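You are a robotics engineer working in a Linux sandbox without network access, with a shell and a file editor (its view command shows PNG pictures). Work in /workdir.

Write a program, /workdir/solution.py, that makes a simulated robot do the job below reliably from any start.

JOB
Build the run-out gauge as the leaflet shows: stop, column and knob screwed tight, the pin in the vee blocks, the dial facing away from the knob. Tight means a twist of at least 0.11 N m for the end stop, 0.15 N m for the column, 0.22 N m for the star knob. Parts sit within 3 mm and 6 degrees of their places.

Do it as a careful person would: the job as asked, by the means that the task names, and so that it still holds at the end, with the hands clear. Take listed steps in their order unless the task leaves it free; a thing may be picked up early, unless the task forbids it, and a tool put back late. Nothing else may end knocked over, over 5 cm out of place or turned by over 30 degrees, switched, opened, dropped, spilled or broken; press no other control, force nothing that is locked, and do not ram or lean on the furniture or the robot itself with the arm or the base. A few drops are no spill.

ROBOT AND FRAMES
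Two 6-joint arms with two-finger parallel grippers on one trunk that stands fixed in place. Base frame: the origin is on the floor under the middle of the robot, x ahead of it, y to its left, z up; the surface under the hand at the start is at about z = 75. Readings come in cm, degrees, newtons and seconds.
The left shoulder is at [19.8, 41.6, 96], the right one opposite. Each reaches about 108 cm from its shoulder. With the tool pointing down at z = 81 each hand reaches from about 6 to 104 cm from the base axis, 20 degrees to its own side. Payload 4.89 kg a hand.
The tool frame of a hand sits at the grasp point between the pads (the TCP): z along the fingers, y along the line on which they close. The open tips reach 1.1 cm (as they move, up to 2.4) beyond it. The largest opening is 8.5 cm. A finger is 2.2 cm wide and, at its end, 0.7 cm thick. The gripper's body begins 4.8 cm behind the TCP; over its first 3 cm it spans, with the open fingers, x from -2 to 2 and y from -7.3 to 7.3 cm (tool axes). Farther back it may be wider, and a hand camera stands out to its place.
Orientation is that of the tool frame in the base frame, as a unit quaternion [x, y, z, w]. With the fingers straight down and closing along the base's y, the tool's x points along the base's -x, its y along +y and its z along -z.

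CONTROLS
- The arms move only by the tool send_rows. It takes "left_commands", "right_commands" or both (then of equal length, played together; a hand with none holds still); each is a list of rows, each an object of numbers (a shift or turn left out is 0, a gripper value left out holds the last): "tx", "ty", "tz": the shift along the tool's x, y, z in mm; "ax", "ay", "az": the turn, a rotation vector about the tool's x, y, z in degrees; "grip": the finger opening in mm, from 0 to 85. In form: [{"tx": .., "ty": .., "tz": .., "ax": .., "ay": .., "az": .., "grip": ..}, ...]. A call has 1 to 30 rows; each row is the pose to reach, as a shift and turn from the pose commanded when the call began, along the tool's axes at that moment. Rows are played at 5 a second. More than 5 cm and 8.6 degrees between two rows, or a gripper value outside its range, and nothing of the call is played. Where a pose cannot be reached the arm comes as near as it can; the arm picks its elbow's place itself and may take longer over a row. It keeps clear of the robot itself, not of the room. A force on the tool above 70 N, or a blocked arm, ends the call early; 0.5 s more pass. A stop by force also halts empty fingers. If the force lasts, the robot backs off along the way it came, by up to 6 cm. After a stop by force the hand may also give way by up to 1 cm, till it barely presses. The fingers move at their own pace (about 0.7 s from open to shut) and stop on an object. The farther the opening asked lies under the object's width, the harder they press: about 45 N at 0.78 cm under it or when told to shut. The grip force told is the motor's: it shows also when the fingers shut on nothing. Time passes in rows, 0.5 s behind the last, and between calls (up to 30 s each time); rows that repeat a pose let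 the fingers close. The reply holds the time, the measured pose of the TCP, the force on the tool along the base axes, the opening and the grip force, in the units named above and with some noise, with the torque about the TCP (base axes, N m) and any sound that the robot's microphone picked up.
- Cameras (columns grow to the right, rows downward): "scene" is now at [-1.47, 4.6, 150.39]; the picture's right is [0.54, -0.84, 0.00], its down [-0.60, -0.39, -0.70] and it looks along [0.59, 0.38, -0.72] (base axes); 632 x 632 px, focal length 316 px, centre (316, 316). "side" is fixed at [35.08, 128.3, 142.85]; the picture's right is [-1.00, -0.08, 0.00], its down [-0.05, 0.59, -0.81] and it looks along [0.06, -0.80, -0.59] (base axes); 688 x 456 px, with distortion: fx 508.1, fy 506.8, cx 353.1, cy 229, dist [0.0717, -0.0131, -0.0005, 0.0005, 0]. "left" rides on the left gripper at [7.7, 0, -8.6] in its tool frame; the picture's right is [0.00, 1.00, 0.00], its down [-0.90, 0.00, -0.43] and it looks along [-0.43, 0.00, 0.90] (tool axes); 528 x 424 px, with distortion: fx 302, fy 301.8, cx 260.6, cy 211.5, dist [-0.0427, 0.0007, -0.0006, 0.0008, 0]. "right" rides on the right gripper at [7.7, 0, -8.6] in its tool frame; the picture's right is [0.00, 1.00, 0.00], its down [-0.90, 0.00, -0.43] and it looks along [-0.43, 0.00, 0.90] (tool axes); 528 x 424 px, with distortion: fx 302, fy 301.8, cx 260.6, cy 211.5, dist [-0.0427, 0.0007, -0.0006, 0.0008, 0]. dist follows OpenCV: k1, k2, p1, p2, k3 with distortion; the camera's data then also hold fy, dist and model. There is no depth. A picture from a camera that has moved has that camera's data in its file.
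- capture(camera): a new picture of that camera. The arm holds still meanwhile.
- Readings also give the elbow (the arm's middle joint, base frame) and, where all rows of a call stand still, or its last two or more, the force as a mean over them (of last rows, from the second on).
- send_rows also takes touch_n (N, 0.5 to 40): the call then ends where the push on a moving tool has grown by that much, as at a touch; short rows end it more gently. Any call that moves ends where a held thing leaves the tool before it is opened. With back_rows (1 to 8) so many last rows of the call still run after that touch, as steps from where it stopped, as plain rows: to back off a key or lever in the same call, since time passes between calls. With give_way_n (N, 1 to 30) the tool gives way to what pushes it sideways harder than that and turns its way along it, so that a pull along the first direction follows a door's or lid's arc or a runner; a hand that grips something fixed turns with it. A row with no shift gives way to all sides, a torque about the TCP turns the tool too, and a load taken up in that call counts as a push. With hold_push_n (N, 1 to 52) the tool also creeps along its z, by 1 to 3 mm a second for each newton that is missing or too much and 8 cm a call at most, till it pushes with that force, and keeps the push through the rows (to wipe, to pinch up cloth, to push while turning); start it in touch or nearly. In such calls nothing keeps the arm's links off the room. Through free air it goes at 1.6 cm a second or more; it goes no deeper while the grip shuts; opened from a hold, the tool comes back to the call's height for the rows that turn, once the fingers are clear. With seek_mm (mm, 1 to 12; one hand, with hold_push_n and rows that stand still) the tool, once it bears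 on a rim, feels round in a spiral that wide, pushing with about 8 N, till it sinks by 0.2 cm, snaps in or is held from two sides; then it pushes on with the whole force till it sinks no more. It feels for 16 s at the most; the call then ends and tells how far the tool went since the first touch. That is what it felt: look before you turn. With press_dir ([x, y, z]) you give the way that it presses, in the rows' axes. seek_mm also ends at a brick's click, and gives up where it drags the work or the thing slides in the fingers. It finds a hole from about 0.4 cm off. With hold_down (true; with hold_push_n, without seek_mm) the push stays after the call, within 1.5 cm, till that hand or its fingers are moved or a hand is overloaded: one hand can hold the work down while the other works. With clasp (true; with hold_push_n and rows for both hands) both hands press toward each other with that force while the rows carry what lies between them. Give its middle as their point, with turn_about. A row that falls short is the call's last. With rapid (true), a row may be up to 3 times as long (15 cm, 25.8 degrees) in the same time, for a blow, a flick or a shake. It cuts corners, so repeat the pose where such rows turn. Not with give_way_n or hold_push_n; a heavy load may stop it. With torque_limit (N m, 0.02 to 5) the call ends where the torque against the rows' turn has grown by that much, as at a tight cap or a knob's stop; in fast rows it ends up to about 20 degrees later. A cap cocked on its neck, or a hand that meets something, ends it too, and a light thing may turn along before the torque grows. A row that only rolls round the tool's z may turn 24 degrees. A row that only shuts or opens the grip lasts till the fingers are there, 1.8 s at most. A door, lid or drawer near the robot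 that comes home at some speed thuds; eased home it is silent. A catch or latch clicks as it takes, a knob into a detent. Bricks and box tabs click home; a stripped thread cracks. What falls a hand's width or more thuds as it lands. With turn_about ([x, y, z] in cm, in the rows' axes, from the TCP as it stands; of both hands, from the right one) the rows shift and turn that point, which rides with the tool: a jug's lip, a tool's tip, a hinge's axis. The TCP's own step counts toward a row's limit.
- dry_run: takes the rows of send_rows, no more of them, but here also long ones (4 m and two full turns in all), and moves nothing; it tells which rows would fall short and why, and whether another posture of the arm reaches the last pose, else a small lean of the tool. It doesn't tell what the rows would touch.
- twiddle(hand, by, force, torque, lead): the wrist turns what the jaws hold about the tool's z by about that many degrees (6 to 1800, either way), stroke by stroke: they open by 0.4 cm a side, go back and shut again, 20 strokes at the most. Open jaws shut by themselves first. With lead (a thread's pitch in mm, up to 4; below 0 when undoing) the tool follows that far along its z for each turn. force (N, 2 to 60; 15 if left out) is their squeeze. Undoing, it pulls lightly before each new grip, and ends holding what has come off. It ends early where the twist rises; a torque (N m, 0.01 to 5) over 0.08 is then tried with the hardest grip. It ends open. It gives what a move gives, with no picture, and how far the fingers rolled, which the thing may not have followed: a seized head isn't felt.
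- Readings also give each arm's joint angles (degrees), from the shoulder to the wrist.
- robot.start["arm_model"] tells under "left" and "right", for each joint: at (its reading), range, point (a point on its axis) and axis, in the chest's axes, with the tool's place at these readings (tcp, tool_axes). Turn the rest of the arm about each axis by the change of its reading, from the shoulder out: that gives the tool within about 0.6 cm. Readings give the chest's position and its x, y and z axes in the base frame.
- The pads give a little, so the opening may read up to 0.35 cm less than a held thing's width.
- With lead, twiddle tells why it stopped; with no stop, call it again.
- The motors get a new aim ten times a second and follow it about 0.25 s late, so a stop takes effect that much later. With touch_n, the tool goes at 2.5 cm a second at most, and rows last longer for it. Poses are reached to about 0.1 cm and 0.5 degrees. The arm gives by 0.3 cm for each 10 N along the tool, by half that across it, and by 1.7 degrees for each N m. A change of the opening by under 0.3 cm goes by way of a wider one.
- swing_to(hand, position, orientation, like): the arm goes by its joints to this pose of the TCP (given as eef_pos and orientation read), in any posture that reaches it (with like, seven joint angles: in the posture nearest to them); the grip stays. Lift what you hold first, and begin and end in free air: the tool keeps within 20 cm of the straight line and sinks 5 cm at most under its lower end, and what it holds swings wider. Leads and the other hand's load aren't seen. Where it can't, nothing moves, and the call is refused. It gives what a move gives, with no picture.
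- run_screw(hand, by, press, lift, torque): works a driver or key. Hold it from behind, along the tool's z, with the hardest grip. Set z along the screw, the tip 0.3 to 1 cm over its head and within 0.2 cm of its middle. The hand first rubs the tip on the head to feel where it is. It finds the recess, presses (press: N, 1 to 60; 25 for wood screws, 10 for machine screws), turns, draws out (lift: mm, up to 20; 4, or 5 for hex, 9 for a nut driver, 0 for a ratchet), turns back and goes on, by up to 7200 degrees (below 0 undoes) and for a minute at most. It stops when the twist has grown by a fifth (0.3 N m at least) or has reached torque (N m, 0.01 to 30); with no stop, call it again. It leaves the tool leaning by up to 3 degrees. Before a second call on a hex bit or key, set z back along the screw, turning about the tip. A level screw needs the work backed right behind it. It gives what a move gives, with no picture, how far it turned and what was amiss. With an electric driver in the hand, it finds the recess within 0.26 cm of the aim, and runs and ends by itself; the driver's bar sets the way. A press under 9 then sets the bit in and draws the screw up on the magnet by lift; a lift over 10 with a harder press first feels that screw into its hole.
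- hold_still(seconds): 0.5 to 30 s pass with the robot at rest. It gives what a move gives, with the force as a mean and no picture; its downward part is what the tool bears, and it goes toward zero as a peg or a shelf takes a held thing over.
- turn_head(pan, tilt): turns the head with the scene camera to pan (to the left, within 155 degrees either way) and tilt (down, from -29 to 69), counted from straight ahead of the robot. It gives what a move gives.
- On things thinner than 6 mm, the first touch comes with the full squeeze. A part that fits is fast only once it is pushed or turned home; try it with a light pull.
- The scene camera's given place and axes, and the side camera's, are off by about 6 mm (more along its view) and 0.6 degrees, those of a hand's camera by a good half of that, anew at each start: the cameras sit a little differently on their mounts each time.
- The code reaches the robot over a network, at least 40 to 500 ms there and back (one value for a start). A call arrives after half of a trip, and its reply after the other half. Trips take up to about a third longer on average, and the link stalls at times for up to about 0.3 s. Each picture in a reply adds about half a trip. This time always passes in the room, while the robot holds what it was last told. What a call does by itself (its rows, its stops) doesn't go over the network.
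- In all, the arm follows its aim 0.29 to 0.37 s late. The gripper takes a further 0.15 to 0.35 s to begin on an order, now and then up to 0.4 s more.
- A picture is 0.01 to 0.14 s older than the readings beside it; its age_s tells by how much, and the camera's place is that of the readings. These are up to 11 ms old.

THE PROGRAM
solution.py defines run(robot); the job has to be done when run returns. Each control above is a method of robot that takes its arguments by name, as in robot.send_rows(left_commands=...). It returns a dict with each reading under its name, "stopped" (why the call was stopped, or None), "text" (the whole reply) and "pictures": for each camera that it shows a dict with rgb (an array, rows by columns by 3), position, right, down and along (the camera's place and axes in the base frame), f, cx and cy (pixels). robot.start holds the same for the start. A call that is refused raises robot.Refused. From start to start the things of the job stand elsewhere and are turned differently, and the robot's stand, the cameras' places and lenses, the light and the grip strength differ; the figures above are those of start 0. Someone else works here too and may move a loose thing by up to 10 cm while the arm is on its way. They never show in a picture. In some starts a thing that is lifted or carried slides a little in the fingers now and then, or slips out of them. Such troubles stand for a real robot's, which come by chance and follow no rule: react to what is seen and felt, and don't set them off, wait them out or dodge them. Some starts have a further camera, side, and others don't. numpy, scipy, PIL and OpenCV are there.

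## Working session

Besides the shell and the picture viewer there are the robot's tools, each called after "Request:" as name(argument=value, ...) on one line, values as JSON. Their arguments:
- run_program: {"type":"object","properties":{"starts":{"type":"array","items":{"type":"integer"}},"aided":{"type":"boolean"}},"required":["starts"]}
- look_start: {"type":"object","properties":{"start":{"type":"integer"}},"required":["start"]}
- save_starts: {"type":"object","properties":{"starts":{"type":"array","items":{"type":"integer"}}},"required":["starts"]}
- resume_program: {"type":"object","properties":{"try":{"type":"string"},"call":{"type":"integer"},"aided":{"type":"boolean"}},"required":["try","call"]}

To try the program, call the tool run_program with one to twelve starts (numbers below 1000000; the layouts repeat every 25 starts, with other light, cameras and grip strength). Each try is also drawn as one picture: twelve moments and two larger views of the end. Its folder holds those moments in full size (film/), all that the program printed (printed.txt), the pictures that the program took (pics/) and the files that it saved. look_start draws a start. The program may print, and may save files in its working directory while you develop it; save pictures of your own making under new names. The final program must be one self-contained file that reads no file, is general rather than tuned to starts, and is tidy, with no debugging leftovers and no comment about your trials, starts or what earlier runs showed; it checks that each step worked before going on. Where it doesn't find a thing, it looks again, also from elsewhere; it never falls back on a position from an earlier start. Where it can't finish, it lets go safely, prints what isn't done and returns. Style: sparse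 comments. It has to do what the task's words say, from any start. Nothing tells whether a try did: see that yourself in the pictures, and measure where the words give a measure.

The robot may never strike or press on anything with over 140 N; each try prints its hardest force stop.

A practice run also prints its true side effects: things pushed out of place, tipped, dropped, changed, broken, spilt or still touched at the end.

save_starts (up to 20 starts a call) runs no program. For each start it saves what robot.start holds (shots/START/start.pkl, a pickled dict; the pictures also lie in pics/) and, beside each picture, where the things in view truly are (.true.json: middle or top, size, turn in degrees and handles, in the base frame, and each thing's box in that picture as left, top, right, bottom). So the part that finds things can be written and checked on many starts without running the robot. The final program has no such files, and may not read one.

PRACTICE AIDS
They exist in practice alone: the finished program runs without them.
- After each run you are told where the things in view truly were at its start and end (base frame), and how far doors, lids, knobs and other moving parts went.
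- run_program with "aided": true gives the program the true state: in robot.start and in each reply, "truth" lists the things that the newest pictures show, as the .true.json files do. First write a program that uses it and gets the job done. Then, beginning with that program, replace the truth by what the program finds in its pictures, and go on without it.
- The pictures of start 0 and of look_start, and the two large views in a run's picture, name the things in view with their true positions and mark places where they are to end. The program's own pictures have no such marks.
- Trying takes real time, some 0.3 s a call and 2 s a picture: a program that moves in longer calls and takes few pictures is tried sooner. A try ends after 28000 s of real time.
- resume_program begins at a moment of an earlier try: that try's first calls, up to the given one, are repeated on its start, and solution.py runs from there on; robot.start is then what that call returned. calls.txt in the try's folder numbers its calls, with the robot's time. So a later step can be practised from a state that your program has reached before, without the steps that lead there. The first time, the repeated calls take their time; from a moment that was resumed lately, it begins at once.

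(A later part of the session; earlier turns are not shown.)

```bash
cd /workdir && cat src/p6*.py; cat dev/exp_part.py; cat dev/debug.py
```

```text
# ---------------------------------------------------------------- finding things

SURVEY = (-30, -39), (0, -41), (28, -39), (28, -16), (0, -20), (-32, -16)
ROUND_THE_BASE = ((0, 0, 65, 38), (-4, 0, 65, 20), (3, -80, 65, 20), (-4, -150, 65, 20), (0, -50, 45, 20),
                  (-2, 0, 80, 20), (0, 50, 45, 20), (3, 90, 65, 20), (-4, 140, 65, 20), (0, 90, 65, 32))


def best_of(found):
    return max(found, key=lambda f: f[0], default=(0, None))


class Finder(Bench):
    def __init__(self, robot):
        super().__init__(robot)
        self.patch = None

    def survey(self):
        """Finds the leaflet, the base, the holder and as many parts as a first round of views shows."""
        for hand in self.hands:
            hand.line(raised(hand.pose, PARKED[2, 3] - hand.pose[2, 3]), 4)
            self.drive(hand, self.way(hand, drawn_in(hand.side, hand.pose)) or [[hand.pose] * 2])
            self.park(hand)
        self.find_leaflet()
        L = self.leaflet.pose
        hand = self.hands_for(apply(L, [0, -30, 0]))[0]
        views = [self.look_at(hand, apply(L, [x, y, 0]), 38, yaw=heading(L[:3, 1]) - x / 2 * (y > -30), lean=8)
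                 for x, y in SURVEY]
        views = [view for view in views if view]
        self.recognise(self.leaflet, views, 8)
        self.find_edges(views)
        if not self.hunt(self.base, views):
            raise Trouble('the base was not found')
        all_views = self.calibrate(hand, views)
        self.recognise(self.leaflet, views, 2)
        self.find_holder(all_views)
        self.find_parts(all_views)
        for part in self.parts:
            if part.pose is None:
                self.hunt(part, views)
        self.patch = Delaunay([thing.pose[:2, 3] for thing in self.known()])

    def find_leaflet(self):
        pan, tilt = self.rig.now['head pan, tilt']
        for turn in (0, 25, -25, 50, -50):
            if turn:
                self.rig.call('turn_head', pan=pan + turn, tilt=tilt)
            views = [View(self.rig.picture('scene'))]
            sights, rest = self.sights(views), self.leaflet.rests[0]
            spots = promising(sights, LEAFLET, 'print', rest, disc((62, 15), 70, 1.2))
            poses = [T for _, T in search(sights, LEAFLET, 'print', self.leaflet.headings(rest), spots, 1.2)]
            poses += [refine(sights, LEAFLET, T, (6, 4, 3, 2), (3, 3, 10, 1.5)) for T in poses]
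            score, pose = best_of((rate(sights, LEAFLET, 'print', T)[0], T) for T in poses)
            if score > LIKELY:
                self.leaflet.pose = raised(pose, TABLE - pose[2, 3])
                return self.find_edges(views)
        raise Trouble('the leaflet was not found')

    def find_edges(self, views):
        """The table's front and right edges as (normal, offset); one that doesn't show is taken to be far out."""
        L, sights = self.leaflet.pose, self.sights(views)
        for name, middle, outward in (('front', (0, -38, 0), -L[:3, 1]), ('right', (24, -17, 0), L[:3, 0])):
            unseen = self.edges.get(name, (outward, apply(L, middle) @ outward + 24))
            self.edges[name] = table_edge(sights, apply(L, middle), outward, np.arange(0, 36, .3)) or unseen

    def calibrate(self, hand, earlier=()):
        """Finds how a hand's camera sits on its mount, and the base's exact pose, from views round the base."""
        B = self.base.pose
        views = [self.look_at(hand, apply(B, [0, y, DECK]), dist, yaw=heading(B[:3, 3] - hand.root) + turn,
                              elevation=elevation, of=self.base) for y, turn, elevation, dist in ROUND_THE_BASE]
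        views = [view for view in (*earlier, *views) if view]
        sights = self.sights(views, self.base)

        def scene(x):
            for view in views:
                view.remount(hand.mount @ nudge(x[4:]))
            return [(view, depths, BASE, B @ slide(*x[:4])) for view, depths in sights]

        x = fit(scene, [1, 1, 3, 1, .4, .4, .4, .5, .5, .5], (12, 8, 6, 4, 3, 2, 2))
        if len(views) < 3 or rate(sights, BASE, 'green', scene(x)[0][3])[0] < LIKELY:
            raise Trouble(f'the {hand.side} camera could not be checked against the base')
        hand.mount, hand.calibrated = hand.mount @ nudge(x[4:]), True
        self.move_base(B @ slide(*x[:4]))
        return views

    def move_base(self, pose):
        for part in self.parts:
            if part.fitted:
                part.pose = pose @ inv(self.base.pose) @ part.pose
        self.base.pose = pose

    def find_holder(self, views=()):
        """The rod stands in the holder and the washer lies on its rib, which tells its ends apart."""
        views = self.hunt(self.holder, views)
        if not views:
            raise Trouble('the parts holder was not found')
        parts = [part for part in self.loose() if part.home is not None]

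        def evidence(H):
            self.holder.pose = H
            sights = self.sights(views)
            poses = [sharpen(sights, part.shape, part.tint, H @ part.home, .4, 0) for part in parts]
            return np.array([rate(sights, part.shape, part.tint, T)[0] for part, T in zip(parts, poses)])

        ends = self.holder.pose, refine(self.sights(views, self.holder), HOLDER, self.holder.pose @ spin(180))
        for part, score in zip(parts, evidence(max(ends, key=lambda H: evidence(H).sum()))):
            if score > SEEN or (part.pose is None and part.last_seen is None):
                part.pose, part.last_seen = self.holder.pose @ part.home, None

    def find_parts(self, views):
        """Each spot goes to the kind of part that explains it best."""
        spots, sights, found = self.table_spots(.5), self.sights(views), []
        spots = spots[(spots[:, 2] == TABLE) & ~self.by_leaflet(spots)]
        for part in {part.name: part for part in self.parts if part.pose is None}.values():
            near = promising(sights, part.shape, part.tint, part.rests[0], spots)
            found += [(*f, part.name) for f in search(sights, part.shape, part.tint, part.headings(part.rests[0]), near, .5)]
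        for score, pose, name in sorted(found, key=lambda f: -f[0] * (.55 if f[2] == 'setting pin' else 1)):
            part = next((part for part in self.parts if part.name == name and part.pose is None), None)
            if part and score > LIKELY and not self.clashes(part, pose):
                part.pose = pose

    def by_leaflet(self, points):
        return (abs(apply(inv(self.leaflet.pose), points)[..., :2]) < [22, 11]).all(-1)

    def clashes(self, thing, pose, *without):
        """The things that would be in the way of one at this pose."""
        def overlap(other):
            T = inv(raised(pose, .3)) @ other.pose
            return -min(thing.shape.gap_to(apply(T, other.shape.cloud)), other.shape.gap_to(apply(inv(T), thing.shape.cloud)))

        return [other for other in self.known(thing, *without) if overlap(other) > .2]

    def table_spots(self, step, margin=1.5):
        """Grid points on the table, lifted onto the base, the holder or the leaflet's foot where those lie."""
        spots = apply(self.leaflet.pose, np.mgrid[-58:60:step, -60:14:step, 0:1].reshape(3, -1).T)
        for normal, offset in self.edges.values():
            spots = spots[spots @ normal < offset - margin]
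        for thing, size, height in ((self.leaflet, (21, 9.5), .3), (self.base, (7.5, 8.5), DECK), (self.holder, (8.5, 2.8), 4.6)):
            if thing.pose is not None:
                spots[(abs(apply(inv(thing.pose), spots)[:, :2]) < size).all(1), 2] += height
        return spots

    def sweep(self, thing, views, spots, step, rests):
        """Likely poses, as (score, pose), for a thing that rests on one of the spots."""
        sights, found = self.sights(views, thing), []
        for rest in rests:
            near = promising(sights, thing.shape, thing.tint, rest, spots)
            found += search(sights, thing.shape, thing.tint, thing.headings(rest), near, step, keep=4)
        return [(score * self.credit(thing, T), T) for score, T in found if not self.clashes(thing, T, *self.loose())]

    def credit(self, thing, pose):
        """A find counts for less among the leaflet's many edges, and where a closer look has shown nothing."""
        centre = apply(pose, thing.shape.centre)
        return .75 ** (self.by_leaflet(centre) + sum(level_gap(centre, spot) < 1.5 for spot in thing.empty_spots))

    def nearby(self, thing, views, radius, rest=None):
        """The best score and pose, in any heading, close to where a thing is thought to be."""
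        step, rests = max(.25, radius / 12), thing.headings(raised(thing.pose, -TABLE) if rest is None else rest)
        rests = rests[-1:] + rests[:2] if thing is self.leaflet else rests
        spots, sights = disc(apply(thing.pose, thing.shape.centre), radius, step), self.sights(views, thing)
        barred = {t for t in self.known() if t is self.base or t.name == thing.name} - set(self.clashes(thing, thing.pose))
        pose = refine(sights, thing.shape, thing.pose)
        found = [(rate(sights, thing.shape, thing.tint, pose)[0], pose)] + search(sights, thing.shape, thing.tint, rests, spots, step, 4)
        pose = best_of((score * (1 + exposure(sights, thing.shape, T)), T) for score, T in found
                       if barred.isdisjoint(self.clashes(thing, T)))[1]
        return (0 if pose is None else rate(sights, thing.shape, thing.tint, pose, least_seen=.15)[0]), pose

    def recognise(self, thing, views, radius=1.2):
        """Corrects a thing's pose; false if it is not there."""
        score, pose = self.nearby(thing, views, radius)
        if thing in self.parts and score < (SURE if thing.pose[2, 2] > .9 or thing.shape is PIN else 1):
            support = thing.shape.lowest(thing.pose) - TABLE
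            rests = [raised(rest, support - thing.shape.lowest(rest)) for rest in thing.rests]
            other = best_of(self.nearby(thing, views, radius + thing.shape.radius * (score < SURE), rest) for rest in rests)
            score, pose = other if other[0] > max(score + .08, 1.5 * LIKELY) else (score, pose)
        if score < thing.least:
            return False
        thing.pose = self.endways(thing, pose, views, thing.pose[:3, 2])
        return True

    def confirm(self, part, views, least=SEEN):
        """The exact pose of a part that is thought to be on its seat, or None if it is not there."""
        sights, centre = self.sights(views, part), apply(part.pose, part.shape.centre)
        poses = [about(centre, spin(a)) @ part.pose for a in (range(-30, 31, 6) if part.period in (60, 360) else [0])]
        pose = max(poses, key=lambda T: rate(sights, part.shape, part.tint, T, slack=.15)[0])
        poses = [refine(sights, part.shape, pose, sigma=(.1, .1, 5))]
        if part.mate:
            poses += [sharpen(sights, part.shape, part.tint, T, .5, 12) for T in (part.pose, pose)]
        score, pose = best_of((rate(sights, part.shape, part.tint, T, least_seen=.15)[0], T) for T in poses)
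        if score < (LIKELY if part.shape is DIAL else least):
            return None
        return self.endways(part, pose, views, pose[:3, 2]) if part.shape is DIAL else pose

    def endways(self, thing, pose, views, direction):
        """The pose of a lying cylinder, pointing this way unless its notch shows at the other end."""
        if thing.notch is None or abs(pose[2, 2]) > .5:
            return pose
        reverse = about(apply(pose, thing.shape.centre), spin(180)) @ pose
        kept, other = sorted((pose, reverse), key=lambda T: -T[:3, 2] @ direction)
        radius = thing.shape.corners[:, 0].max()
        marks = np.array([[view.roughness(T, radius, thing.notch.height) for T in (kept, other)] for view in views])
        here, there = marks[np.isfinite(marks).all(1)].sum(0)
        return other if there > 1.5 * here + thing.notch.faint else kept

    def hunt(self, thing, views=()):
        """Looks for a thing in these views and in new ones. Returns the closer views that confirmed it, if any."""
        rests = thing.rests[:1] if thing.last_seen is None else thing.rests
        origin = apply(self.leaflet.pose, [0, -22, 0]) if thing.last_seen is None else thing.last_seen
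        if thing.last_seen is not None and (closer := self.inspect(thing, origin, rests)):
            return closer
        step = 1 if thing.shape.radius > 8 else .5
        spots = self.table_spots(step)
        for view in chain(views, self.roam(origin, views)):
            for _ in range(3):
                score, pose = best_of(self.sweep(thing, [view], spots, step, rests))
                if score < SEEN:
                    break
                centre = apply(pose, thing.shape.centre)
                if closer := self.inspect(thing, centre, rests):
                    return closer
                spots = spots[level_gap(spots, centre) > 3]
        return None

    def recover(self, part):
        """Looks for a part that is not where it was thought to be."""
        if part.home is not None and (part.last_seen is None or level_gap(part.last_seen, self.holder.pose[:3, 3]) < 10):
            self.holder.last_seen = self.holder.pose[:3, 3]
            self.find_holder()
            if part.last_seen is None:
                return True
        return bool(self.hunt(part))

    def inspect(self, thing, point, rests):
        """Looks at a point from two sides; if the thing is thereabouts, notes its pose and returns the views."""
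        large = thing.shape.radius > 8
        step = 1 if large else .35
        spots, at_seat = self.table_spots(step), not large and level_gap(point, self.seat_of(thing)[:3, 3]) < 4
        point = spots[level_gap(spots, point).argmin()] + Z
        if at_seat:
            point[2] = (point[2] + apply(self.seat_of(thing), thing.shape.centre)[2]) / 2
        views = [self.look_anyhow(point, 30 if large else 22, turn, lean=3, of=thing) for turn in (40, -40)]
        views = [view for view in views if view]
        found = self.sweep(thing, views, spots[level_gap(spots, point) < 11.5], step, rests)
        if at_seat:
            found.append(self.over_seat(thing, views))
        for score, pose in sorted(found, key=lambda f: -f[0]):
            if score < max(LIKELY, .8 * thing.least):
                break
            rivals = [part for part in self.clashes(thing, pose) if part in self.loose()]
            if not any(part.name == thing.name or self.nearby(part, views, 1)[0] > score for part in rivals):
                for part in rivals:
                    part.pose, part.last_seen = None, part.pose[:3, 3]
                thing.pose, thing.last_seen = self.endways(thing, pose, views, pose[:3, 2]), None
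                return views
        return None

    def over_seat(self, part, views):
        """The best score and pose for a part that is in its place or caught above it."""
        sights, found = self.sights(views, part), []
        aside = disc((0, 0), .55 if part.mate else 0, .17) * [1, 1, 0]
        lifts = (np.outer(np.arange(0, part.entry + .1, .1), Z)[:, None] + aside).reshape(-1, 3)
        for T in [self.seat_of(part) @ S for S in part.turns[:24 if part.period else 1]]:
            scores = rate(sights, part.shape, part.tint, T, lifts, .12)
            found.append((scores.max(), shifted(T, lifts[scores.argmax()])))
        pose = refine(sights, part.shape, best_of(found)[1], sigma=(.1, .1, 5))
        return .8 * rate(sights, part.shape, part.tint, pose)[0], pose

    def roam(self, origin, views):
        """New views of the table, outward from a point, and then again from other sides."""
        spots = self.table_spots(2, 4)
        for turn in (0, 70, -70):
            unseen = ~np.any([np.zeros(len(spots), bool)] + [self.covers(v, spots) for v in views if not turn], axis=0)
            for _ in range(14):
                if not unseen.any():
                    break
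                crowd = cKDTree(spots[unseen]).query_ball_point(spots[unseen], 8, return_length=True)
                target = spots[unseen][(level_gap(spots[unseen], origin) - crowd / 8).argmin()]
                unseen &= level_gap(spots, target) > 4
                view = self.look_anyhow(target, 30, turn, lean=6)
                if view:
                    unseen &= ~self.covers(view, spots)
                    yield view

    def covers(self, view, spots):
        """Which spots a view shows large enough, with room round them."""
        depths = view.depths(self.known())
        shown = [view.shows(spots + .8 * Z + 1.5 * way, depths) for way in (X, Y, -X, -Y)]
        return np.all(shown, axis=0) & (norm(spots - view.eye, axis=1) < 50)

    def look_anyhow(self, target, dist, turn, **wishes):
        for hand in self.hands_for(target):
            view = self.look_at(hand, target, dist, yaw=heading(target - hand.root) + turn, **wishes)
            if view:
                return view
        return None
# dev only: skip the survey with the state of an earlier run, and work on one part
_JOBS = {31.39: ('017_start8', 47, 'dial indicator'), 50.87: ('017_start21', 27, 'gauge arm')}
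def _build(self):
    import glob
    run_, n, name = _JOBS[min(_JOBS, key=lambda k: abs(k - self.rig.now['left_eef_pos'][0]))]
    for hand in self.hands:
        hand.line(raised(hand.pose, PARKED[2, 3] - hand.pose[2, 3]), 4)
        self.drive(hand, self.way(hand, drawn_in(hand.side, hand.pose)) or [[hand.pose] * 2])
        self.park(hand)
    x = pickle.load(open('/workdir/runs/%s/v%03d.pkl' % (run_, n), 'rb'))
    for t, (_, P, _) in zip([self.base, self.holder, self.leaflet] + self.parts, x[4]): t.pose = P
    self.edges = dict(zip(('front', 'right'), x[9]))
    for fn in sorted(glob.glob('/workdir/runs/%s/v*.pkl' % run_))[n - 1:]:
        y = pickle.load(open(fn, 'rb'))
        h = self.hands[SIDES.index(y[7])]
        if abs(y[3] - np.eye(4)).max() > 1e-6: h.mount, h.calibrated = y[3], True
    self.patch = Delaunay([t.pose[:2, 3] for t in self.known() if t.pose is not None])
    part = self.part(name); log([(t.name, _p(t.pose)) for t in self.known()])
    for k in range(4):
        try:
            if part.last_seen is not None and not self.recover(part): break
            try:
                plan, to_seat = self.choose(part)
                if to_seat: return log('>>> REACHABLE')
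            except OutOfReach: pass
            self.bring(part)
        except Trouble as trouble:
            print(str(trouble)); self.let_go(); part.last_seen = part.pose[:3, 3]
Fitter.build = _build
pinches = lambda part: []
# ---- development logging
import pickle, time, traceback
np.set_printoptions(suppress=True, precision=2, linewidth=200)
_log = open('log.txt', 'w'); _S = {'n': 0, 'rig': None, 'f': None, 'calls': 0, 'cpu': time.process_time()}
def log(*a):
    t = _S['rig'].now.get('t', 0) if _S['rig'] else 0
    print('%4d %6.0f' % (_S['calls'], t), *a, file=_log, flush=True)
def _p(T):
    return None if T is None else '(%.2f %.2f %.2f y%.1f t%.1f)' % (*T[:3, 3], heading(T[:3, 0]), angle_between(T[:3, 2], Z))
def _wrap(cls, name, before=None, after=None):
    old = getattr(cls, name)
    def new(self, *a, **k):
        c = before(self, *a, **k) if before else None
        r = old(self, *a, **k)
        if after: after(self, c, r, *a, **k)
        return r
    setattr(cls, name, new)
def _truth(name, near):
    L = [t for t in _S.get('truth', []) if t['name'].endswith(name)]
    if not L or near is None: return ''
    t = min(L, key=lambda t: norm(np.subtract(t['centre'], near)))
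    return 'TRUE c%s z%s y%.0f t%.0f d%s' % (t['centre'], t['foot_top_z'], t['yaw'], t['tilt'], near - t['centre'])
def _call(self, c, r, control, **k):
    _S['rig'] = self; _S['calls'] += 1
    if control == 'capture': _S['truth'] = r.get('truth', [])
    opts = {a: (np.round(b, 2).tolist() if a == 'press_dir' else b) for a, b in k.items() if 'commands' not in a}
    if r.get('stopped') or control == 'twiddle' or any(a in k for a in ('touch_n', 'seek_mm', 'torque_limit', 'hold_push_n')):
        s = k.get('hand') or ('left' if 'left_commands' in k else 'right')
        log('   ', control, opts, '|', (r.get('stopped') or '').split('; the comm')[0].replace('the force on the tool changed by as much as was asked', 'TOUCH').replace(' hand)', ')').replace('stopped in ', ''), '| pos', r[s + '_eef_pos'], 'F', r[s + '_ft_force'], 'M', r[s + '_moment'], 'gap', r[s + '_finger_gap'])
        if control == 'twiddle' or 'seek_mm' in k: log('      TEXT', ' '.join(l for l in r['text'].split('\n') if not l.startswith(('left_', 'right_', 'chest', 'head', 't:', 'truth', 'stopped', 'left joints', 'right joints')))[:300])
    elif 'sound' in r.get('text', '').lower() or 'thud' in r.get('text', '').lower():
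        log('    SOUND', [l for l in r['text'].split('\n') if 'ound' in l or 'thud' in l][:2])
_wrap(Rig, 'call', None, _call)
_wrap(View, '__init__', lambda s, picture, tool=None, gap=None, *a: _S.update(picture=picture, gap=gap))
def _look(self, c, v, hand):
    _S['n'] += 1; v.n = _S['n']
    pic = dict(_S['picture']); pic['rgb'] = cv2.imencode('.png', pic['rgb'])[1]
    pickle.dump((pic, v.tool, _S['gap'], hand.mount, [(t.name, t.pose, getattr(t, 'fitted', 0)) for t in [self.base, self.holder, self.leaflet] + self.parts],
                 _S.get('truth'), v.table, hand.side, hand.part and hand.part.name, self.edges), open('v%03d.pkl' % v.n, 'wb'))
    log('  view', v.n, hand.side, _p(v.tool))
_wrap(Bench, 'look', None, _look)
def _near(self, c, r, thing, views, radius, rest=None):
    sc, T = r
    log('  nearby', thing.name, 'r', radius, 'score %.2f %.2f' % (sc, 0 if T is None else rate(self.sights(views, thing), thing.shape, thing.tint, T, least_seen=.15)[0]), _p(c), '->', _p(T), _truth(thing.name, None if T is None else apply(T, thing.shape.centre)))
_wrap(Finder, 'nearby', lambda s, t, *a: t.pose, _near)
_wrap(Finder, 'sweep', None, lambda s, c, r, thing, views, *a: log('  sweep', thing.name, [getattr(v, 'n', 0) for v in views], ['%.2f %s' % (a, _p(b)) for a, b in sorted(r, key=lambda f: -f[0])[:3]]))
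_wrap(Finder, 'over_seat', None, lambda s, c, r, thing, views: log('  over_seat', thing.name, '%.2f' % r[0], _p(r[1])))
_wrap(Finder, 'inspect', None, lambda s, c, r, thing, point, rests: log('  inspect', thing.name, point, bool(r), _p(thing.pose)))
_wrap(Fitter, 'check_base', None, lambda s, c, r, hand, view: log('  base score %.2f' % rate(s.sights([view], s.base), BASE, 'green', s.base.pose, least_seen=.05)[0], 'exposure %.2f' % exposure(s.sights([view], s.base), BASE, s.base.pose), r))
_wrap(Finder, 'calibrate', None, lambda s, c, r, hand, *a: log('CAL', hand.side, len(r), hand.mount[:3, 3], rotvec(hand.mount[:3, :3]), _p(s.base.pose)))
_wrap(Finder, 'survey', None, lambda s, c, r: [log('FOUND', t.name, _p(t.pose)) for t in [s.base, s.holder, s.leaflet] + s.parts])
_wrap(Finder, 'move_base', lambda s, T: log('  base', _p(s.base.pose), '->', _p(T)))
_wrap(Fitter, 'fit_part', lambda s, p: log('==== PART', p.name, _p(p.pose), 'seat', _p(s.seat_of(p)), 'cpu %.0f' % (time.process_time() - _S['cpu'])))
def _choose(s, c, r, part):
    pl = r[0]
    log('  plan', pl.hand.side, 'grip', [g is pl.grip for g in part.grips + [part.foot]].index(True), 'tilt %.0f' % angle_between(pl.pick[:3, 2], -Z), _p(pl.pick), 'seat' if r[1] else 'STOPOVER', _p(pl.target))
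_wrap(Planner, 'choose', None, _choose)
_wrap(Fitter, 'take', None, lambda s, c, r, part, plan: log('  took', part.name, 'gap %.2f' % plan.hand.gap, 'F', plan.hand.reading('ft_force'), 'grip', plan.hand.reading('gripper_force')))
def _load(s, c, r, hand, view, *a):
    d = inv(c) @ hand.grasp
    log('  load', apply(hand.grasp, hand.grip.point) - apply(c, hand.grip.point), 'turn %.1f' % turn_between(c, hand.grasp), 'gap %.2f' % hand.gap,
        'score %.2f' % rate(s.sights([view], hand.part), hand.part.shape, hand.part.tint, view.tool @ hand.grasp)[0],
        _truth(hand.part.name, apply(view.tool @ hand.grasp, hand.part.shape.centre)))
_wrap(Fitter, 'check_load', lambda s, h, *a: h.grasp, _load)
_wrap(Fitter, 'lower', None, lambda s, c, r, hand, h: log('  lowered', _p(hand.pose @ hand.grasp), 'short %.2f' % (hand.pose[2, 3] - h - 1.3)))
_wrap(Fitter, 'feel_in', None, lambda s, c, r, *a: log('  felt %.2f' % r))
_wrap(Fitter, 'check_mate', lambda s, m, v: m.pose, lambda s, c, r, m, v: log('  mate', _p(c), '->', _p(m.pose), _truth(m.name, apply(m.pose, m.shape.centre))))
_wrap(Fitter, 'insert', None, lambda s, c, r, hand, turn: log('  inserted', _p(hand.pose @ hand.grasp), 'seat', _p(s.seat_of(hand.part))))
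def _conf(s, c, r, part, views, *a):
    log('  confirm', part.name, [v.n for v in views], 'score %.2f' % (rate(s.sights(views, part), part.shape, part.tint, part.pose if r is None else r, least_seen=.15)[0]), _p(part.pose), '->', _p(r), _truth(part.name, apply(part.pose if r is None else r, part.shape.centre)))
_wrap(Finder, 'confirm', None, _conf)
_wrap(Planner, 'plan_stroke', None, lambda s, c, r, part, *a: log('  stroke', r[0].hand.side, 'tilt %.0f' % angle_between(r[0].pick[:3, 2], -Z), _p(r[0].pick), '->', _p(r[0].target)))
_wrap(Fitter, 'review', lambda s: log('==== REVIEW'), lambda s, c, r: log('  review', r, s.dial_error(s.parts[-1]) if s.parts[-1].pose is not None else ''))
_print = print
def print(*a, **k):
    if 'file' in k or 'ot done' in a[0] or 'is built' in a[0]: _print(*a, **k)
    if 'file' not in k: log('>>>', *a)
_run = run
def run(robot):
    try: _run(robot)
    except Exception:
        log(traceback.format_exc()); _print('EXCEPTION', traceback.format_exc()[-200:])
    log('END cpu %.0f' % (time.process_time() - _S['cpu']))
```

```bash
cd /workdir && cat src/p1*.py; ls runs | tail -20; ls runs/019_start8 | head -30; cat dev/t_plan.py dev/sim.py
```

```text
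# ---------------------------------------------------------------- the robot's body

SIDES = ('left', 'right')
MIRROR = {'left': np.diag([1.0, -1.0, 1.0, 1.0]), 'right': np.eye(4)}
ROOT = np.array([6.0, -42.0, 96.0])
UPPER, FORE, OFFSET, WRIST, HAND = 42.5, 39.2, 13.4, 10.0, 24.2
LIMITS = np.array([[-165, 165], [-90, 108], [14, 158], [-60, 268], [15, 165], [-168, 168]])
OPEN = 8.5
LENS = np.array([7.7, 0.0, -8.6])
LENS_PITCH = 25.5


def root_of(side):
    return apply(MIRROR[side], ROOT)


def joints(side, T):
    """Joint angles for a tool pose, or None where it is out of reach."""
    T = MIRROR[side] @ T @ MIRROR[side]
    x, t = T[:3, 0], T[:3, 2]
    wrist = T[:3, 3] - HAND * t - ROOT
    radius = np.hypot(*wrist[:2])
    if radius <= OFFSET + 1:
        return None
    pan = np.arctan2(wrist[1], wrist[0]) - np.arcsin(OFFSET / radius)
    u, v = np.array([np.cos(pan), np.sin(pan), 0]), np.array([-np.sin(pan), np.cos(pan), 0])
    w = unit(t @ u * Z - t[2] * u)
    out, up = (wrist - WRIST * w) @ u, (wrist - WRIST * w)[2]
    c = (out * out + up * up - UPPER ** 2 - FORE ** 2) / (2 * UPPER * FORE)
    if abs(c) > 1:
        return None
    elbow = np.arccos(c)
    lift = np.arctan2(out, up) - np.arctan2(FORE * np.sin(elbow), UPPER + FORE * c)
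    q = np.degrees([pan, lift, elbow, lift + elbow - np.arctan2(-w[2], w @ u), np.arccos(np.clip(t @ v, -1, 1)),
                    np.arctan2(T[:3, 1] @ w, -x @ w)])
    return q


def in_range(q):
    return q is not None and bool(((q > LIMITS[:, 0]) & (q < LIMITS[:, 1])).all())


def strain(side, T):
    """How awkward a pose is for an arm; infinite where it is out of reach."""
    q = joints(side, T)
    if not in_range(q):
        return np.inf
    slack = np.minimum(q - LIMITS[:, 0], LIMITS[:, 1] - q)
    return 3 * (ramp(slack, 22, 0) ** 2).sum() + abs(q[5]) / 150 + (angle_between(T[:3, 2], -Z) / 25) ** 2


def posture(side, q):
    """The tool's pose and the points that the arm runs through, from the shoulder to the gripper."""
    pan, lift, elbow, bend, swing, roll = np.radians(q)
    u, v = np.array([np.cos(pan), np.sin(pan), 0]), np.array([-np.sin(pan), np.cos(pan), 0])
    dip = lift + elbow - bend
    w = np.cos(dip) * u - np.sin(dip) * Z
    t = (-np.sin(dip) * u - np.cos(dip) * Z) * np.sin(swing) + v * np.cos(swing)
    x = -w * np.cos(roll) - np.cross(t, w) * np.sin(roll)
    links = ROOT + np.cumsum([OFFSET * v, UPPER * (np.sin(lift) * u + np.cos(lift) * Z), -OFFSET * v,
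                              FORE * (np.sin(lift + elbow) * u + np.cos(lift + elbow) * Z),
                              OFFSET * v, WRIST * w, (HAND - 14) * t], axis=0)
    T = frame(links[-1] + 14 * t, np.c_[x, np.cross(t, x), t])
    return MIRROR[side] @ T @ MIRROR[side], apply(MIRROR[side], links)


def tip_reach(gap):
    """How far the fingertips stand beyond the TCP at this opening."""
    return 2.42 - 5.715 * (1 - np.sqrt(1 - ((gap - 1.15) / 11.43) ** 2))


def finger_pieces(gap):
    e, g, pieces = tip_reach(gap), gap / 2, []
    for s in (1, -1):
        pieces.append(np.r_[box(-1.1, 1.1, s * g, s * (g + .7), e - 3.8, e),
                            box(-.9, .9, s * g, s * (g + 1.35), e - 3.8, e - .6)])
        pieces.append(np.r_[box(-1.4, 1.4, s * g, s * (g + 1.4), e - 3.8, e - 3.7),
                            box(-1.7, 1.7, s * (g - .1), s * (g + 3.3), e - 5, e - 4.3),
                            box(-2, 2, s * .6, s * (6.4 + .23 * g), -9.5, -6.9 - .3 * g)])
    return pieces


@lru_cache(None)
def gripper_at(gap):
    body = [box(-2, 2, -3, 3, -9, -4.8), cylinder(4.3, -16, -8, n=8),
            box(2, 10.4, -1.8, 1.8, -12.4, -8), box(-6, -2, -2.1, 2.1, -12.8, -8.2)]
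    return Solid(finger_pieces(gap) + body)


def gripper(gap):
    return gripper_at(round(float(gap), 1))


TRUNK = Solid([box(-11, 17.5, -55.5, 55.5, 76, 80.3), cylinder(5, 80, 156, x=-7, n=8)]
              + [cylinder(8, 80, 104, x=6, y=y, n=12) for y in (42, -42)]).surface(2.0)


def segment_gap(points, a, b):
    share = np.clip((points - a) @ (b - a) / ((b - a) @ (b - a)), 0, 1)
    return np.sqrt(((points - a - np.outer(share, b - a)) ** 2).sum(1).min())


def clearance(side, T, gap, cloud, load=None):
    """Room round the arm and its load at a tool pose; -9 where that pose cannot be taken."""
    q = joints(side, T)
    if not in_range(q):
        return -9.0
    hand, links, to_tool = gripper(gap), posture(side, q)[1], inv(T)
    if hand.lowest(T) < TABLE + .05 or links[:, 2].min() < TABLE + 8:
        return -9.0
    room = hand.gap_to(apply(to_tool, np.r_[cloud, TRUNK]))
    upper_arm = links[0] + np.outer(np.linspace(-.1, .8, 12), links[1] - links[0])
    room = min(room, hand.gap_to(apply(to_tool, upper_arm), 12) - 6.5)
    tall = cloud[cloud[:, 2] > links[2:, 2].min() - 11]
    if len(tall):
        room = min(room, min(segment_gap(tall, a, b) for a, b in zip(links[2:], links[3:])) - 7)
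    if load:
        shape, grasp = load
        room = min(room, shape.gap_to(apply(inv(T @ grasp), cloud)), shape.lowest(T @ grasp) - TABLE)
    return room


def straight(a, b, step, turn=8.0):
    n = int(max(1, np.ceil(distance(a, b) / step), np.ceil(turn_between(a, b) / turn)))
    return [blend(a, b, k / n) for k in range(1, n + 1)]


def paced(path, step, turn):
    """The path as rows of even length, without its first pose."""
    effort = np.cumsum([0] + [max(distance(a, b) / step, turn_between(a, b) / turn, 1e-6)
                              for a, b in zip(path, path[1:])])
    marks = np.linspace(0, effort[-1], int(np.ceil(effort[-1])) + 1)[1:]
    places = np.interp(marks, effort, np.arange(len(path))).clip(0, len(path) - 1.000001)
    return [blend(path[int(p)], path[int(p) + 1], p % 1) for p in places]


def leg(side, start, goal, room, margin):
    """Stretches from start to goal that keep as low as the things below allow, or None."""
    qa, qb = joints(side, start), joints(side, goal)
    if qa is None or not in_range(qb):
        return None
    n = int(max(2, (abs(qb - qa) / [1.4, 1.4, 2.5, 4, 4, 7]).max()))
    path = [posture(side, q)[0] for q in np.linspace(qa, qb, n + 1)]
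    run = np.cumsum([0] + [distance(a, b) + turn_between(a, b) / 8 for a, b in zip(path, path[1:])])
    ends = room(start), room(goal)
    needs = np.minimum(margin, np.minimum(max(ends[0], 0) + run / 2, ends[1] + (run[-1] - run) / 2)) - .05
    heights = np.linspace(start[2, 3], goal[2, 3], n + 1)
    for k in range(1, n):
        while room(raised(path[k], heights[k] - path[k][2, 3])) < needs[k]:
            heights[k] += 1.5
            if heights[k] > TABLE + 48:
                return None
    heights = (heights[None] - abs(run[None] - run[:, None]) * .8).max(1)
    path = [raised(T, z - T[2, 3]) for T, z in zip(path, heights)]
    up, down = [start] + straight(start, path[0], 1.5), [path[-1]] + straight(path[-1], goal, 1.5)
    checks = [(T, needs[0]) for T in up[2:]] + list(zip(path[1:], needs[1:])) + [(T, needs[-1]) for T in down]
    if any(room(T) < need - .4 for T, need in checks):
        return None
    return [part for part in (up, path, down) if part is path or distance(part[0], part[-1]) > .05]


def drawn_in(side, T):
    """A high pose in the same direction, near enough to the shoulder to swing round."""
    out = unit((T[:3, 3] - root_of(side)) * [1, 1, 0])
    return frame(root_of(side) + 47 * out + 18 * Z, pointing_down(heading(out)))


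def route(side, start, goal, room, margin=2.0):
    """Stretches that lead from start to goal, if need be backing out and swinging round nearer the shoulder."""
    def way_out(T, length):
        way = [T] + straight(T, backed(T, length), 1.5)
        return way if length == 0 or all(room(P) > min(room(T), 1.2) - .4 for P in way[1:]) else None

    for detour, back_start, back_goal in product((False, True), (0, 7, 15), (0, 7, 15)):
        out, into = way_out(start, back_start), way_out(goal, back_goal)
        if out is None or into is None:
            continue
        stops = [out[-1]] + ([drawn_in(side, start), drawn_in(side, goal)] if detour else []) + [into[-1]]
        way = [out] if back_start else []
        for a, b in zip(stops, stops[1:]):
            stretches = leg(side, a, b, room, margin)
            if stretches is None:
                break
            way += stretches
        else:
            return way + ([into[::-1]] if back_goal else [])
    return None
015_start24
015_start3
015_start5
015_start8
015_start9
016_start0
016_start1
016_start7
017_start0
017_start17
017_start2
017_start21
017_start24
017_start3
017_start8
017_start9
018_start21
018_start8
019_start21
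019_start8
calls.txt
film
film.png
log.txt
pics
printed.txt
solution.py
v001.pkl
v002.pkl
v003.pkl
v004.pkl
v005.pkl
v006.pkl
v007.pkl
v008.pkl
v009.pkl
v010.pkl
v011.pkl
v012.pkl
v013.pkl
v014.pkl
v015.pkl
v016.pkl
v017.pkl
v018.pkl
v019.pkl
v020.pkl
v021.pkl
exec(open('/workdir/dev/sim.py').read())
for s in map(int,sys.argv[1:]):
    f=layout(s); t0=time.time()
    if f is None: print(s,'no leaflet'); continue
    for p in f.parts:
        if p.pose is not None:
            o=bring(f,p)
            if len(o)>2 or o[-1]!='OK': f.out.append(p.name+': '+', '.join(o))
        p.pose=f.seat_of(p)
    print(s,' | '.join(f.out),'%.0fs'%(time.time()-t0),flush=True)
# offline stand-in for planning tests
exec(open('/workdir/dev/lib.py').read())
class R: start={}
class FH(Hand):
    pose=None; gap=8.5
def layout(s):
    TL=truth(s)
    for x in glob.glob(f'runs/*_start{s}/truth.pkl'):
        for t in pickle.load(open(x,'rb')):
            if not any(o['name']==t['name'] and norm(np.subtract(o['centre'],t['centre']))<1 for o in TL): TL.append(t)
    if not any(t['name']=='leaflet' for t in TL) and glob.glob(f'runs/01[5-9]_start{s}/v001.pkl'):
        for x in sorted(glob.glob(f'runs/01[5-9]_start{s}/v0*.pkl'))[:16]:
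            for t in pickle.load(open(x,'rb'))[5] or []:
                if not any(o['name']==t['name'] and norm(np.subtract(o['centre'],t['centre']))<1 for o in TL): TL.append(t)
    if not any(t['name']=='leaflet' for t in TL): return None
    f=Fitter(R); f.hands=[FH(f.rig,h) for h in SIDES]; f.out=[]
    for h in f.hands: h.pose=MIRROR[h.side]@PARKED@MIRROR[h.side]; h.parked=True; h.calibrated=True
    for th,n in ((f.base,'gauge base'),(f.holder,'parts holder'),(f.leaflet,'leaflet')): th.pose=[tpose(t) for t in TL if t['name']==n][0]
    L=f.leaflet.pose; n=rot(Z,180 if yaw(L)>-112 else 135)@X; m=np.cross(Z,n); f.edges=dict(front=(n,n@L[:3,3]+53),right=(m,m@L[:3,3]+45))
    for t in TL:
        p=next((p for p in f.parts if p.name==t['name'] and p.pose is None),None)
        if p: p.pose=tpose(t)
        if p and p.shape is PIN: p.pose=p.pose@spin(90)
    f.patch=Delaunay([t.pose[:2,3] for t in f.known()])
    def trav(h,T,op=None):
        w=f.way(h,T,op)
        if w is None: return False
        for o in f.hands:
            if o is not h and not o.parked:
                P=MIRROR[o.side]@PARKED@MIRROR[o.side]
                if f.way(o,P) is None: f.out.append('NOPARK')
                o.pose=P; o.parked=True
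        h.pose=T; h.parked=False
        if op: h.gap=op
        return True
    f.travel=trav; f.look=lambda h:True
    return f
tilt=lambda T:round(angle_between(T[:3,2],-Z))
def bring(f,p,tries=4):
    """returns list of step descriptions, ending with OK or FAIL"""
    out=[]
    for k in range(tries):
        try: plan,seat=f.choose(p)
        except OutOfReach:
            try: pl,mv=f.plan_drag(p)
            except Trouble: return out+['FAIL']
            out.append('drag %s%d w%.1f'%(pl.hand.side[0],tilt(pl.pick),pl.grip.width)); p.pose=pl.target; continue
        h=plan.hand; G=inv(plan.pick)@p.pose; tool=plan.target@inv(G)
        if not f.travel(h,stand_off(p,plan.pick),plan.grip.opening): out.append('NOWAY1')
        h.pose=raised(plan.pick,6.5 if p.shape is ROD else 2); h.part,h.grasp,h.gap=p,G,plan.grip.width
        if not f.travel(h,raised(tool,(p.entry if seat else 0)+2.3)): out.append('NOWAY2')
        h.part=None; p.pose=plan.target; h.pose=stand_off(p,tool)
        gi=[i for i,g in enumerate(p.grips+[p.foot]) if g is plan.grip][0]
        out.append('%s g%d %d>%d'%(h.side[0],gi,tilt(plan.pick),tilt(tool))+('' if seat else ' rest%d'%np.argmin([angle_between(r[2,:3],plan.target[2,:3]) for r in p.rests])))
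        if seat: return out+['OK']
    return out+['LOOP']
def from_run(d):
    v=lv(sorted(glob.glob(d+'/v*.pkl'))[17]); return v
```

View /workdir/runs/019_start8/film.png

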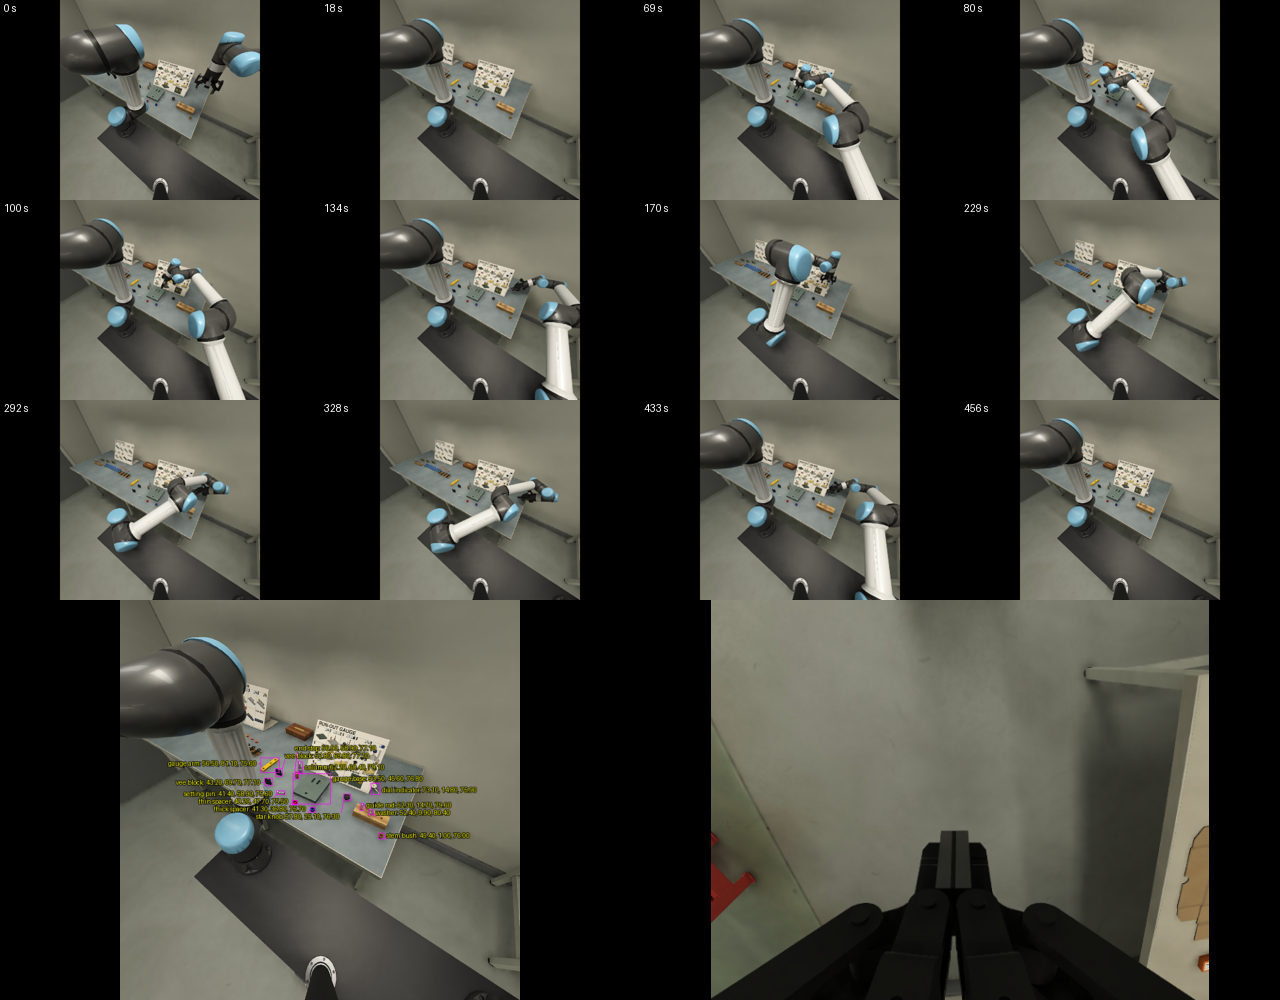

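```bash
cd /workdir && grep -v "^ *[0-9]* *[0-9]*   view" runs/019_start8/log.txt | cut -c1-260 | head -70
```

```text
   6     18 [('base', '(53.58 45.66 75.03 y93.0 t0.0)'), ('parts holder', '(52.45 9.33 75.00 y-87.9 t0.0)'), ('leaflet', '(76.79 37.77 75.00 y-88.2 t0.0)'), ('end stop', '(56.98 58.97 75.00 y1.6 t0.0)'), ('column', '(62.25 60.45 75.00 y34.1 t0.0)'), ('guide ro
   6     18   stroke right tilt 60 (74.65 16.65 79.30 y120.0 t120.0) -> (69.55 12.08 75.30 y-56.1 t0.0)
  37    104   base (53.58 45.66 75.03 y93.0 t0.0) -> (53.57 45.57 75.07 y93.1 t0.0)
  37    104 CAL right 10 [0.13 0.07 0.59] [-0.06 -0.23  0.13] (53.57 45.57 75.07 y93.1 t0.0)
  41    117   nearby dial indicator r 1.2 score 0.48 0.48 (73.55 19.01 75.30 y-56.1 t0.0) -> (73.58 18.89 75.30 y-56.0 t0.0) TRUE c[72.1, 18.0, 76.1] z[75.3, 76.9] y-56 t90 d[1.48 0.89 0.  ]
  41    117   stroke right tilt 60 (74.69 16.53 79.30 y120.0 t120.0) -> (69.58 11.96 75.30 y-56.0 t0.0)
  43    138     send_rows {'touch_n': 8} |  | pos [75.02, 16.25, 79.61] F [-0.5, 0.3, 0.3] M [0.02, 0.0, 0.01] gap 1.43
  46    147     send_rows {'hold_push_n': 4, 'press_dir': [-0.87, -0.01, 0.5]} |  | pos [70.63, 9.66, 77.27] F [0.0, -0.6, 0.3] M [-0.02, 0.0, 0.01] gap 0.03
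  57    178   sweep dial indicator [12, 13] ['0.31 (73.29 17.30 75.30 y-53.7 t0.0)', '0.26 (73.29 17.30 75.30 y123.3 t0.0)', '0.25 (73.51 17.40 76.90 y125.5 t180.0)']
  57    178   inspect dial indicator [69.58 11.96 75.3 ] True (73.29 17.30 75.30 y-53.7 t0.0)
  57    178   stroke left tilt 45 (73.68 15.36 79.62 y90.0 t135.0) -> (69.29 10.37 75.30 y-53.7 t0.0)
  60    212   nearby dial indicator r 1.2 score 0.46 0.46 (73.29 17.30 75.30 y-53.7 t0.0) -> (73.27 17.30 75.30 y-53.2 t0.0) TRUE c[71.9, 16.3, 76.1] z[75.3, 76.9] y-53 t90 d[1.37 1.   0.  ]
  60    212   stroke left tilt 45 (73.68 15.36 79.62 y90.0 t135.0) -> (69.27 10.37 75.30 y-53.2 t0.0)
  62    232     send_rows {'touch_n': 8} |  | pos [73.6, 15.06, 80.08] F [-0.2, 0.1, 0.0] M [-0.04, -0.04, 0.03] gap 1.37
  67    244     send_rows {'hold_push_n': 4, 'press_dir': [-0.71, 0.01, 0.71]} |  | pos [69.74, 8.49, 77.46] F [2.3, 2.6, 4.3] M [0.09, -0.09, -0.03] gap 0.0
  75    258   sweep dial indicator [15, 16] ['0.31 (73.62 17.01 75.30 y-51.1 t0.0)', '0.29 (73.63 17.00 75.30 y142.8 t0.0)', '0.28 (73.63 17.01 75.30 y178.7 t0.0)']
  75    258   inspect dial indicator [69.27 10.37 75.3 ] True (73.62 17.01 75.30 y-51.1 t0.0)
  75    258   stroke left tilt 60 (74.72 15.37 79.30 y90.0 t120.0) -> (69.62 10.08 75.30 y-51.1 t0.0)
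  78    293   nearby dial indicator r 1.2 score 0.42 0.42 (73.62 17.01 75.30 y-51.1 t0.0) -> (73.60 17.01 75.30 y85.8 t0.0) TRUE c[72.2, 15.9, 76.1] z[75.3, 76.9] y-51 t90 d[1.4  1.11 0.  ]
  78    293   nearby dial indicator r 7.5 score 0.42 0.42 (73.62 17.01 75.30 y-51.1 t0.0) -> (73.60 17.01 75.30 y85.8 t0.0) TRUE c[72.2, 15.9, 76.1] z[75.3, 76.9] y-51 t90 d[1.4  1.11 0.  ]
  78    293   nearby dial indicator r 7.5 score 0.43 0.43 (73.62 17.01 75.30 y-51.1 t0.0) -> (73.59 17.00 75.30 y-51.0 t0.0) TRUE c[72.2, 15.9, 76.1] z[75.3, 76.9] y-51 t90 d[1.39 1.1  0.  ]
  78    293   stroke left tilt 60 (74.07 14.50 79.30 y90.0 t120.0) -> (69.60 10.08 75.30 y85.8 t0.0)
  80    314     send_rows {'touch_n': 8} |  | pos [74.11, 14.09, 79.65] F [-0.4, 0.1, -0.4] M [0.02, 0.01, -0.02] gap 1.37
  84    324     send_rows {'hold_push_n': 4, 'press_dir': [-0.86, 0.0, 0.5]} |  | pos [70.23, 7.72, 77.14] F [2.3, 5.1, 8.1] M [0.17, -0.03, -0.04] gap 0.0
  92    339   sweep dial indicator [18, 19] ['0.33 (74.08 16.88 75.30 y155.1 t0.0)', '0.32 (74.08 16.88 75.30 y-39.9 t0.0)', '0.30 (74.08 16.88 75.30 y-140.0 t0.0)']
  92    339   inspect dial indicator [69.6  10.08 75.3 ] True (74.08 16.88 75.30 y155.1 t0.0)
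  92    339   plan right grip 1 tilt 60 (74.48 15.78 77.49 y110.1 t120.0) STOPOVER (47.11 27.31 75.00 y30.0 t0.0)
  92    339   plan right grip 1 tilt 60 (74.48 15.78 77.49 y110.1 t120.0) STOPOVER (47.11 27.31 75.00 y30.0 t0.0)
  98    383   nearby dial indicator r 1.2 score 0.43 0.43 (74.08 16.88 75.30 y155.1 t0.0) -> (74.05 16.79 75.30 y-40.2 t0.0) TRUE c[72.9, 15.5, 76.1] z[75.3, 76.9] y-40 t90 d[1.15 1.29 0.  ]
  98    383   stroke right tilt 60 (74.82 15.46 79.30 y120.0 t120.0) -> (70.05 9.86 75.30 y-40.2 t0.0)
 101    412   nearby dial indicator r 1.2 score 0.47 0.47 (74.05 16.79 75.30 y-40.2 t0.0) -> (74.07 16.80 75.30 y-83.6 t0.0) TRUE c[72.9, 15.5, 76.1] z[75.3, 76.9] y-40 t90 d[1.17 1.3  0.  ]
 101    412   stroke right tilt 60 (74.83 15.48 79.30 y120.0 t120.0) -> (70.07 9.87 75.30 y-83.6 t0.0)
 103    431     send_rows {'touch_n': 8} |  | pos [74.98, 15.13, 79.5] F [0.4, -0.5, -0.6] M [-0.05, -0.03, 0.01] gap 1.41
 107    442     send_rows {'hold_push_n': 4, 'press_dir': [-0.87, 0.0, 0.5]} |  | pos [70.84, 8.56, 77.15] F [0.1, 0.3, 1.7] M [0.05, 0.01, 0.04] gap 0.01
 111    456 >>> Not done: end stop, column, guide rod, vee block, vee block, setting pin, thick spacer, thin spacer, gauge arm, washer, star knob, stem bush, dial indicator
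 111    456 END cpu 248
```

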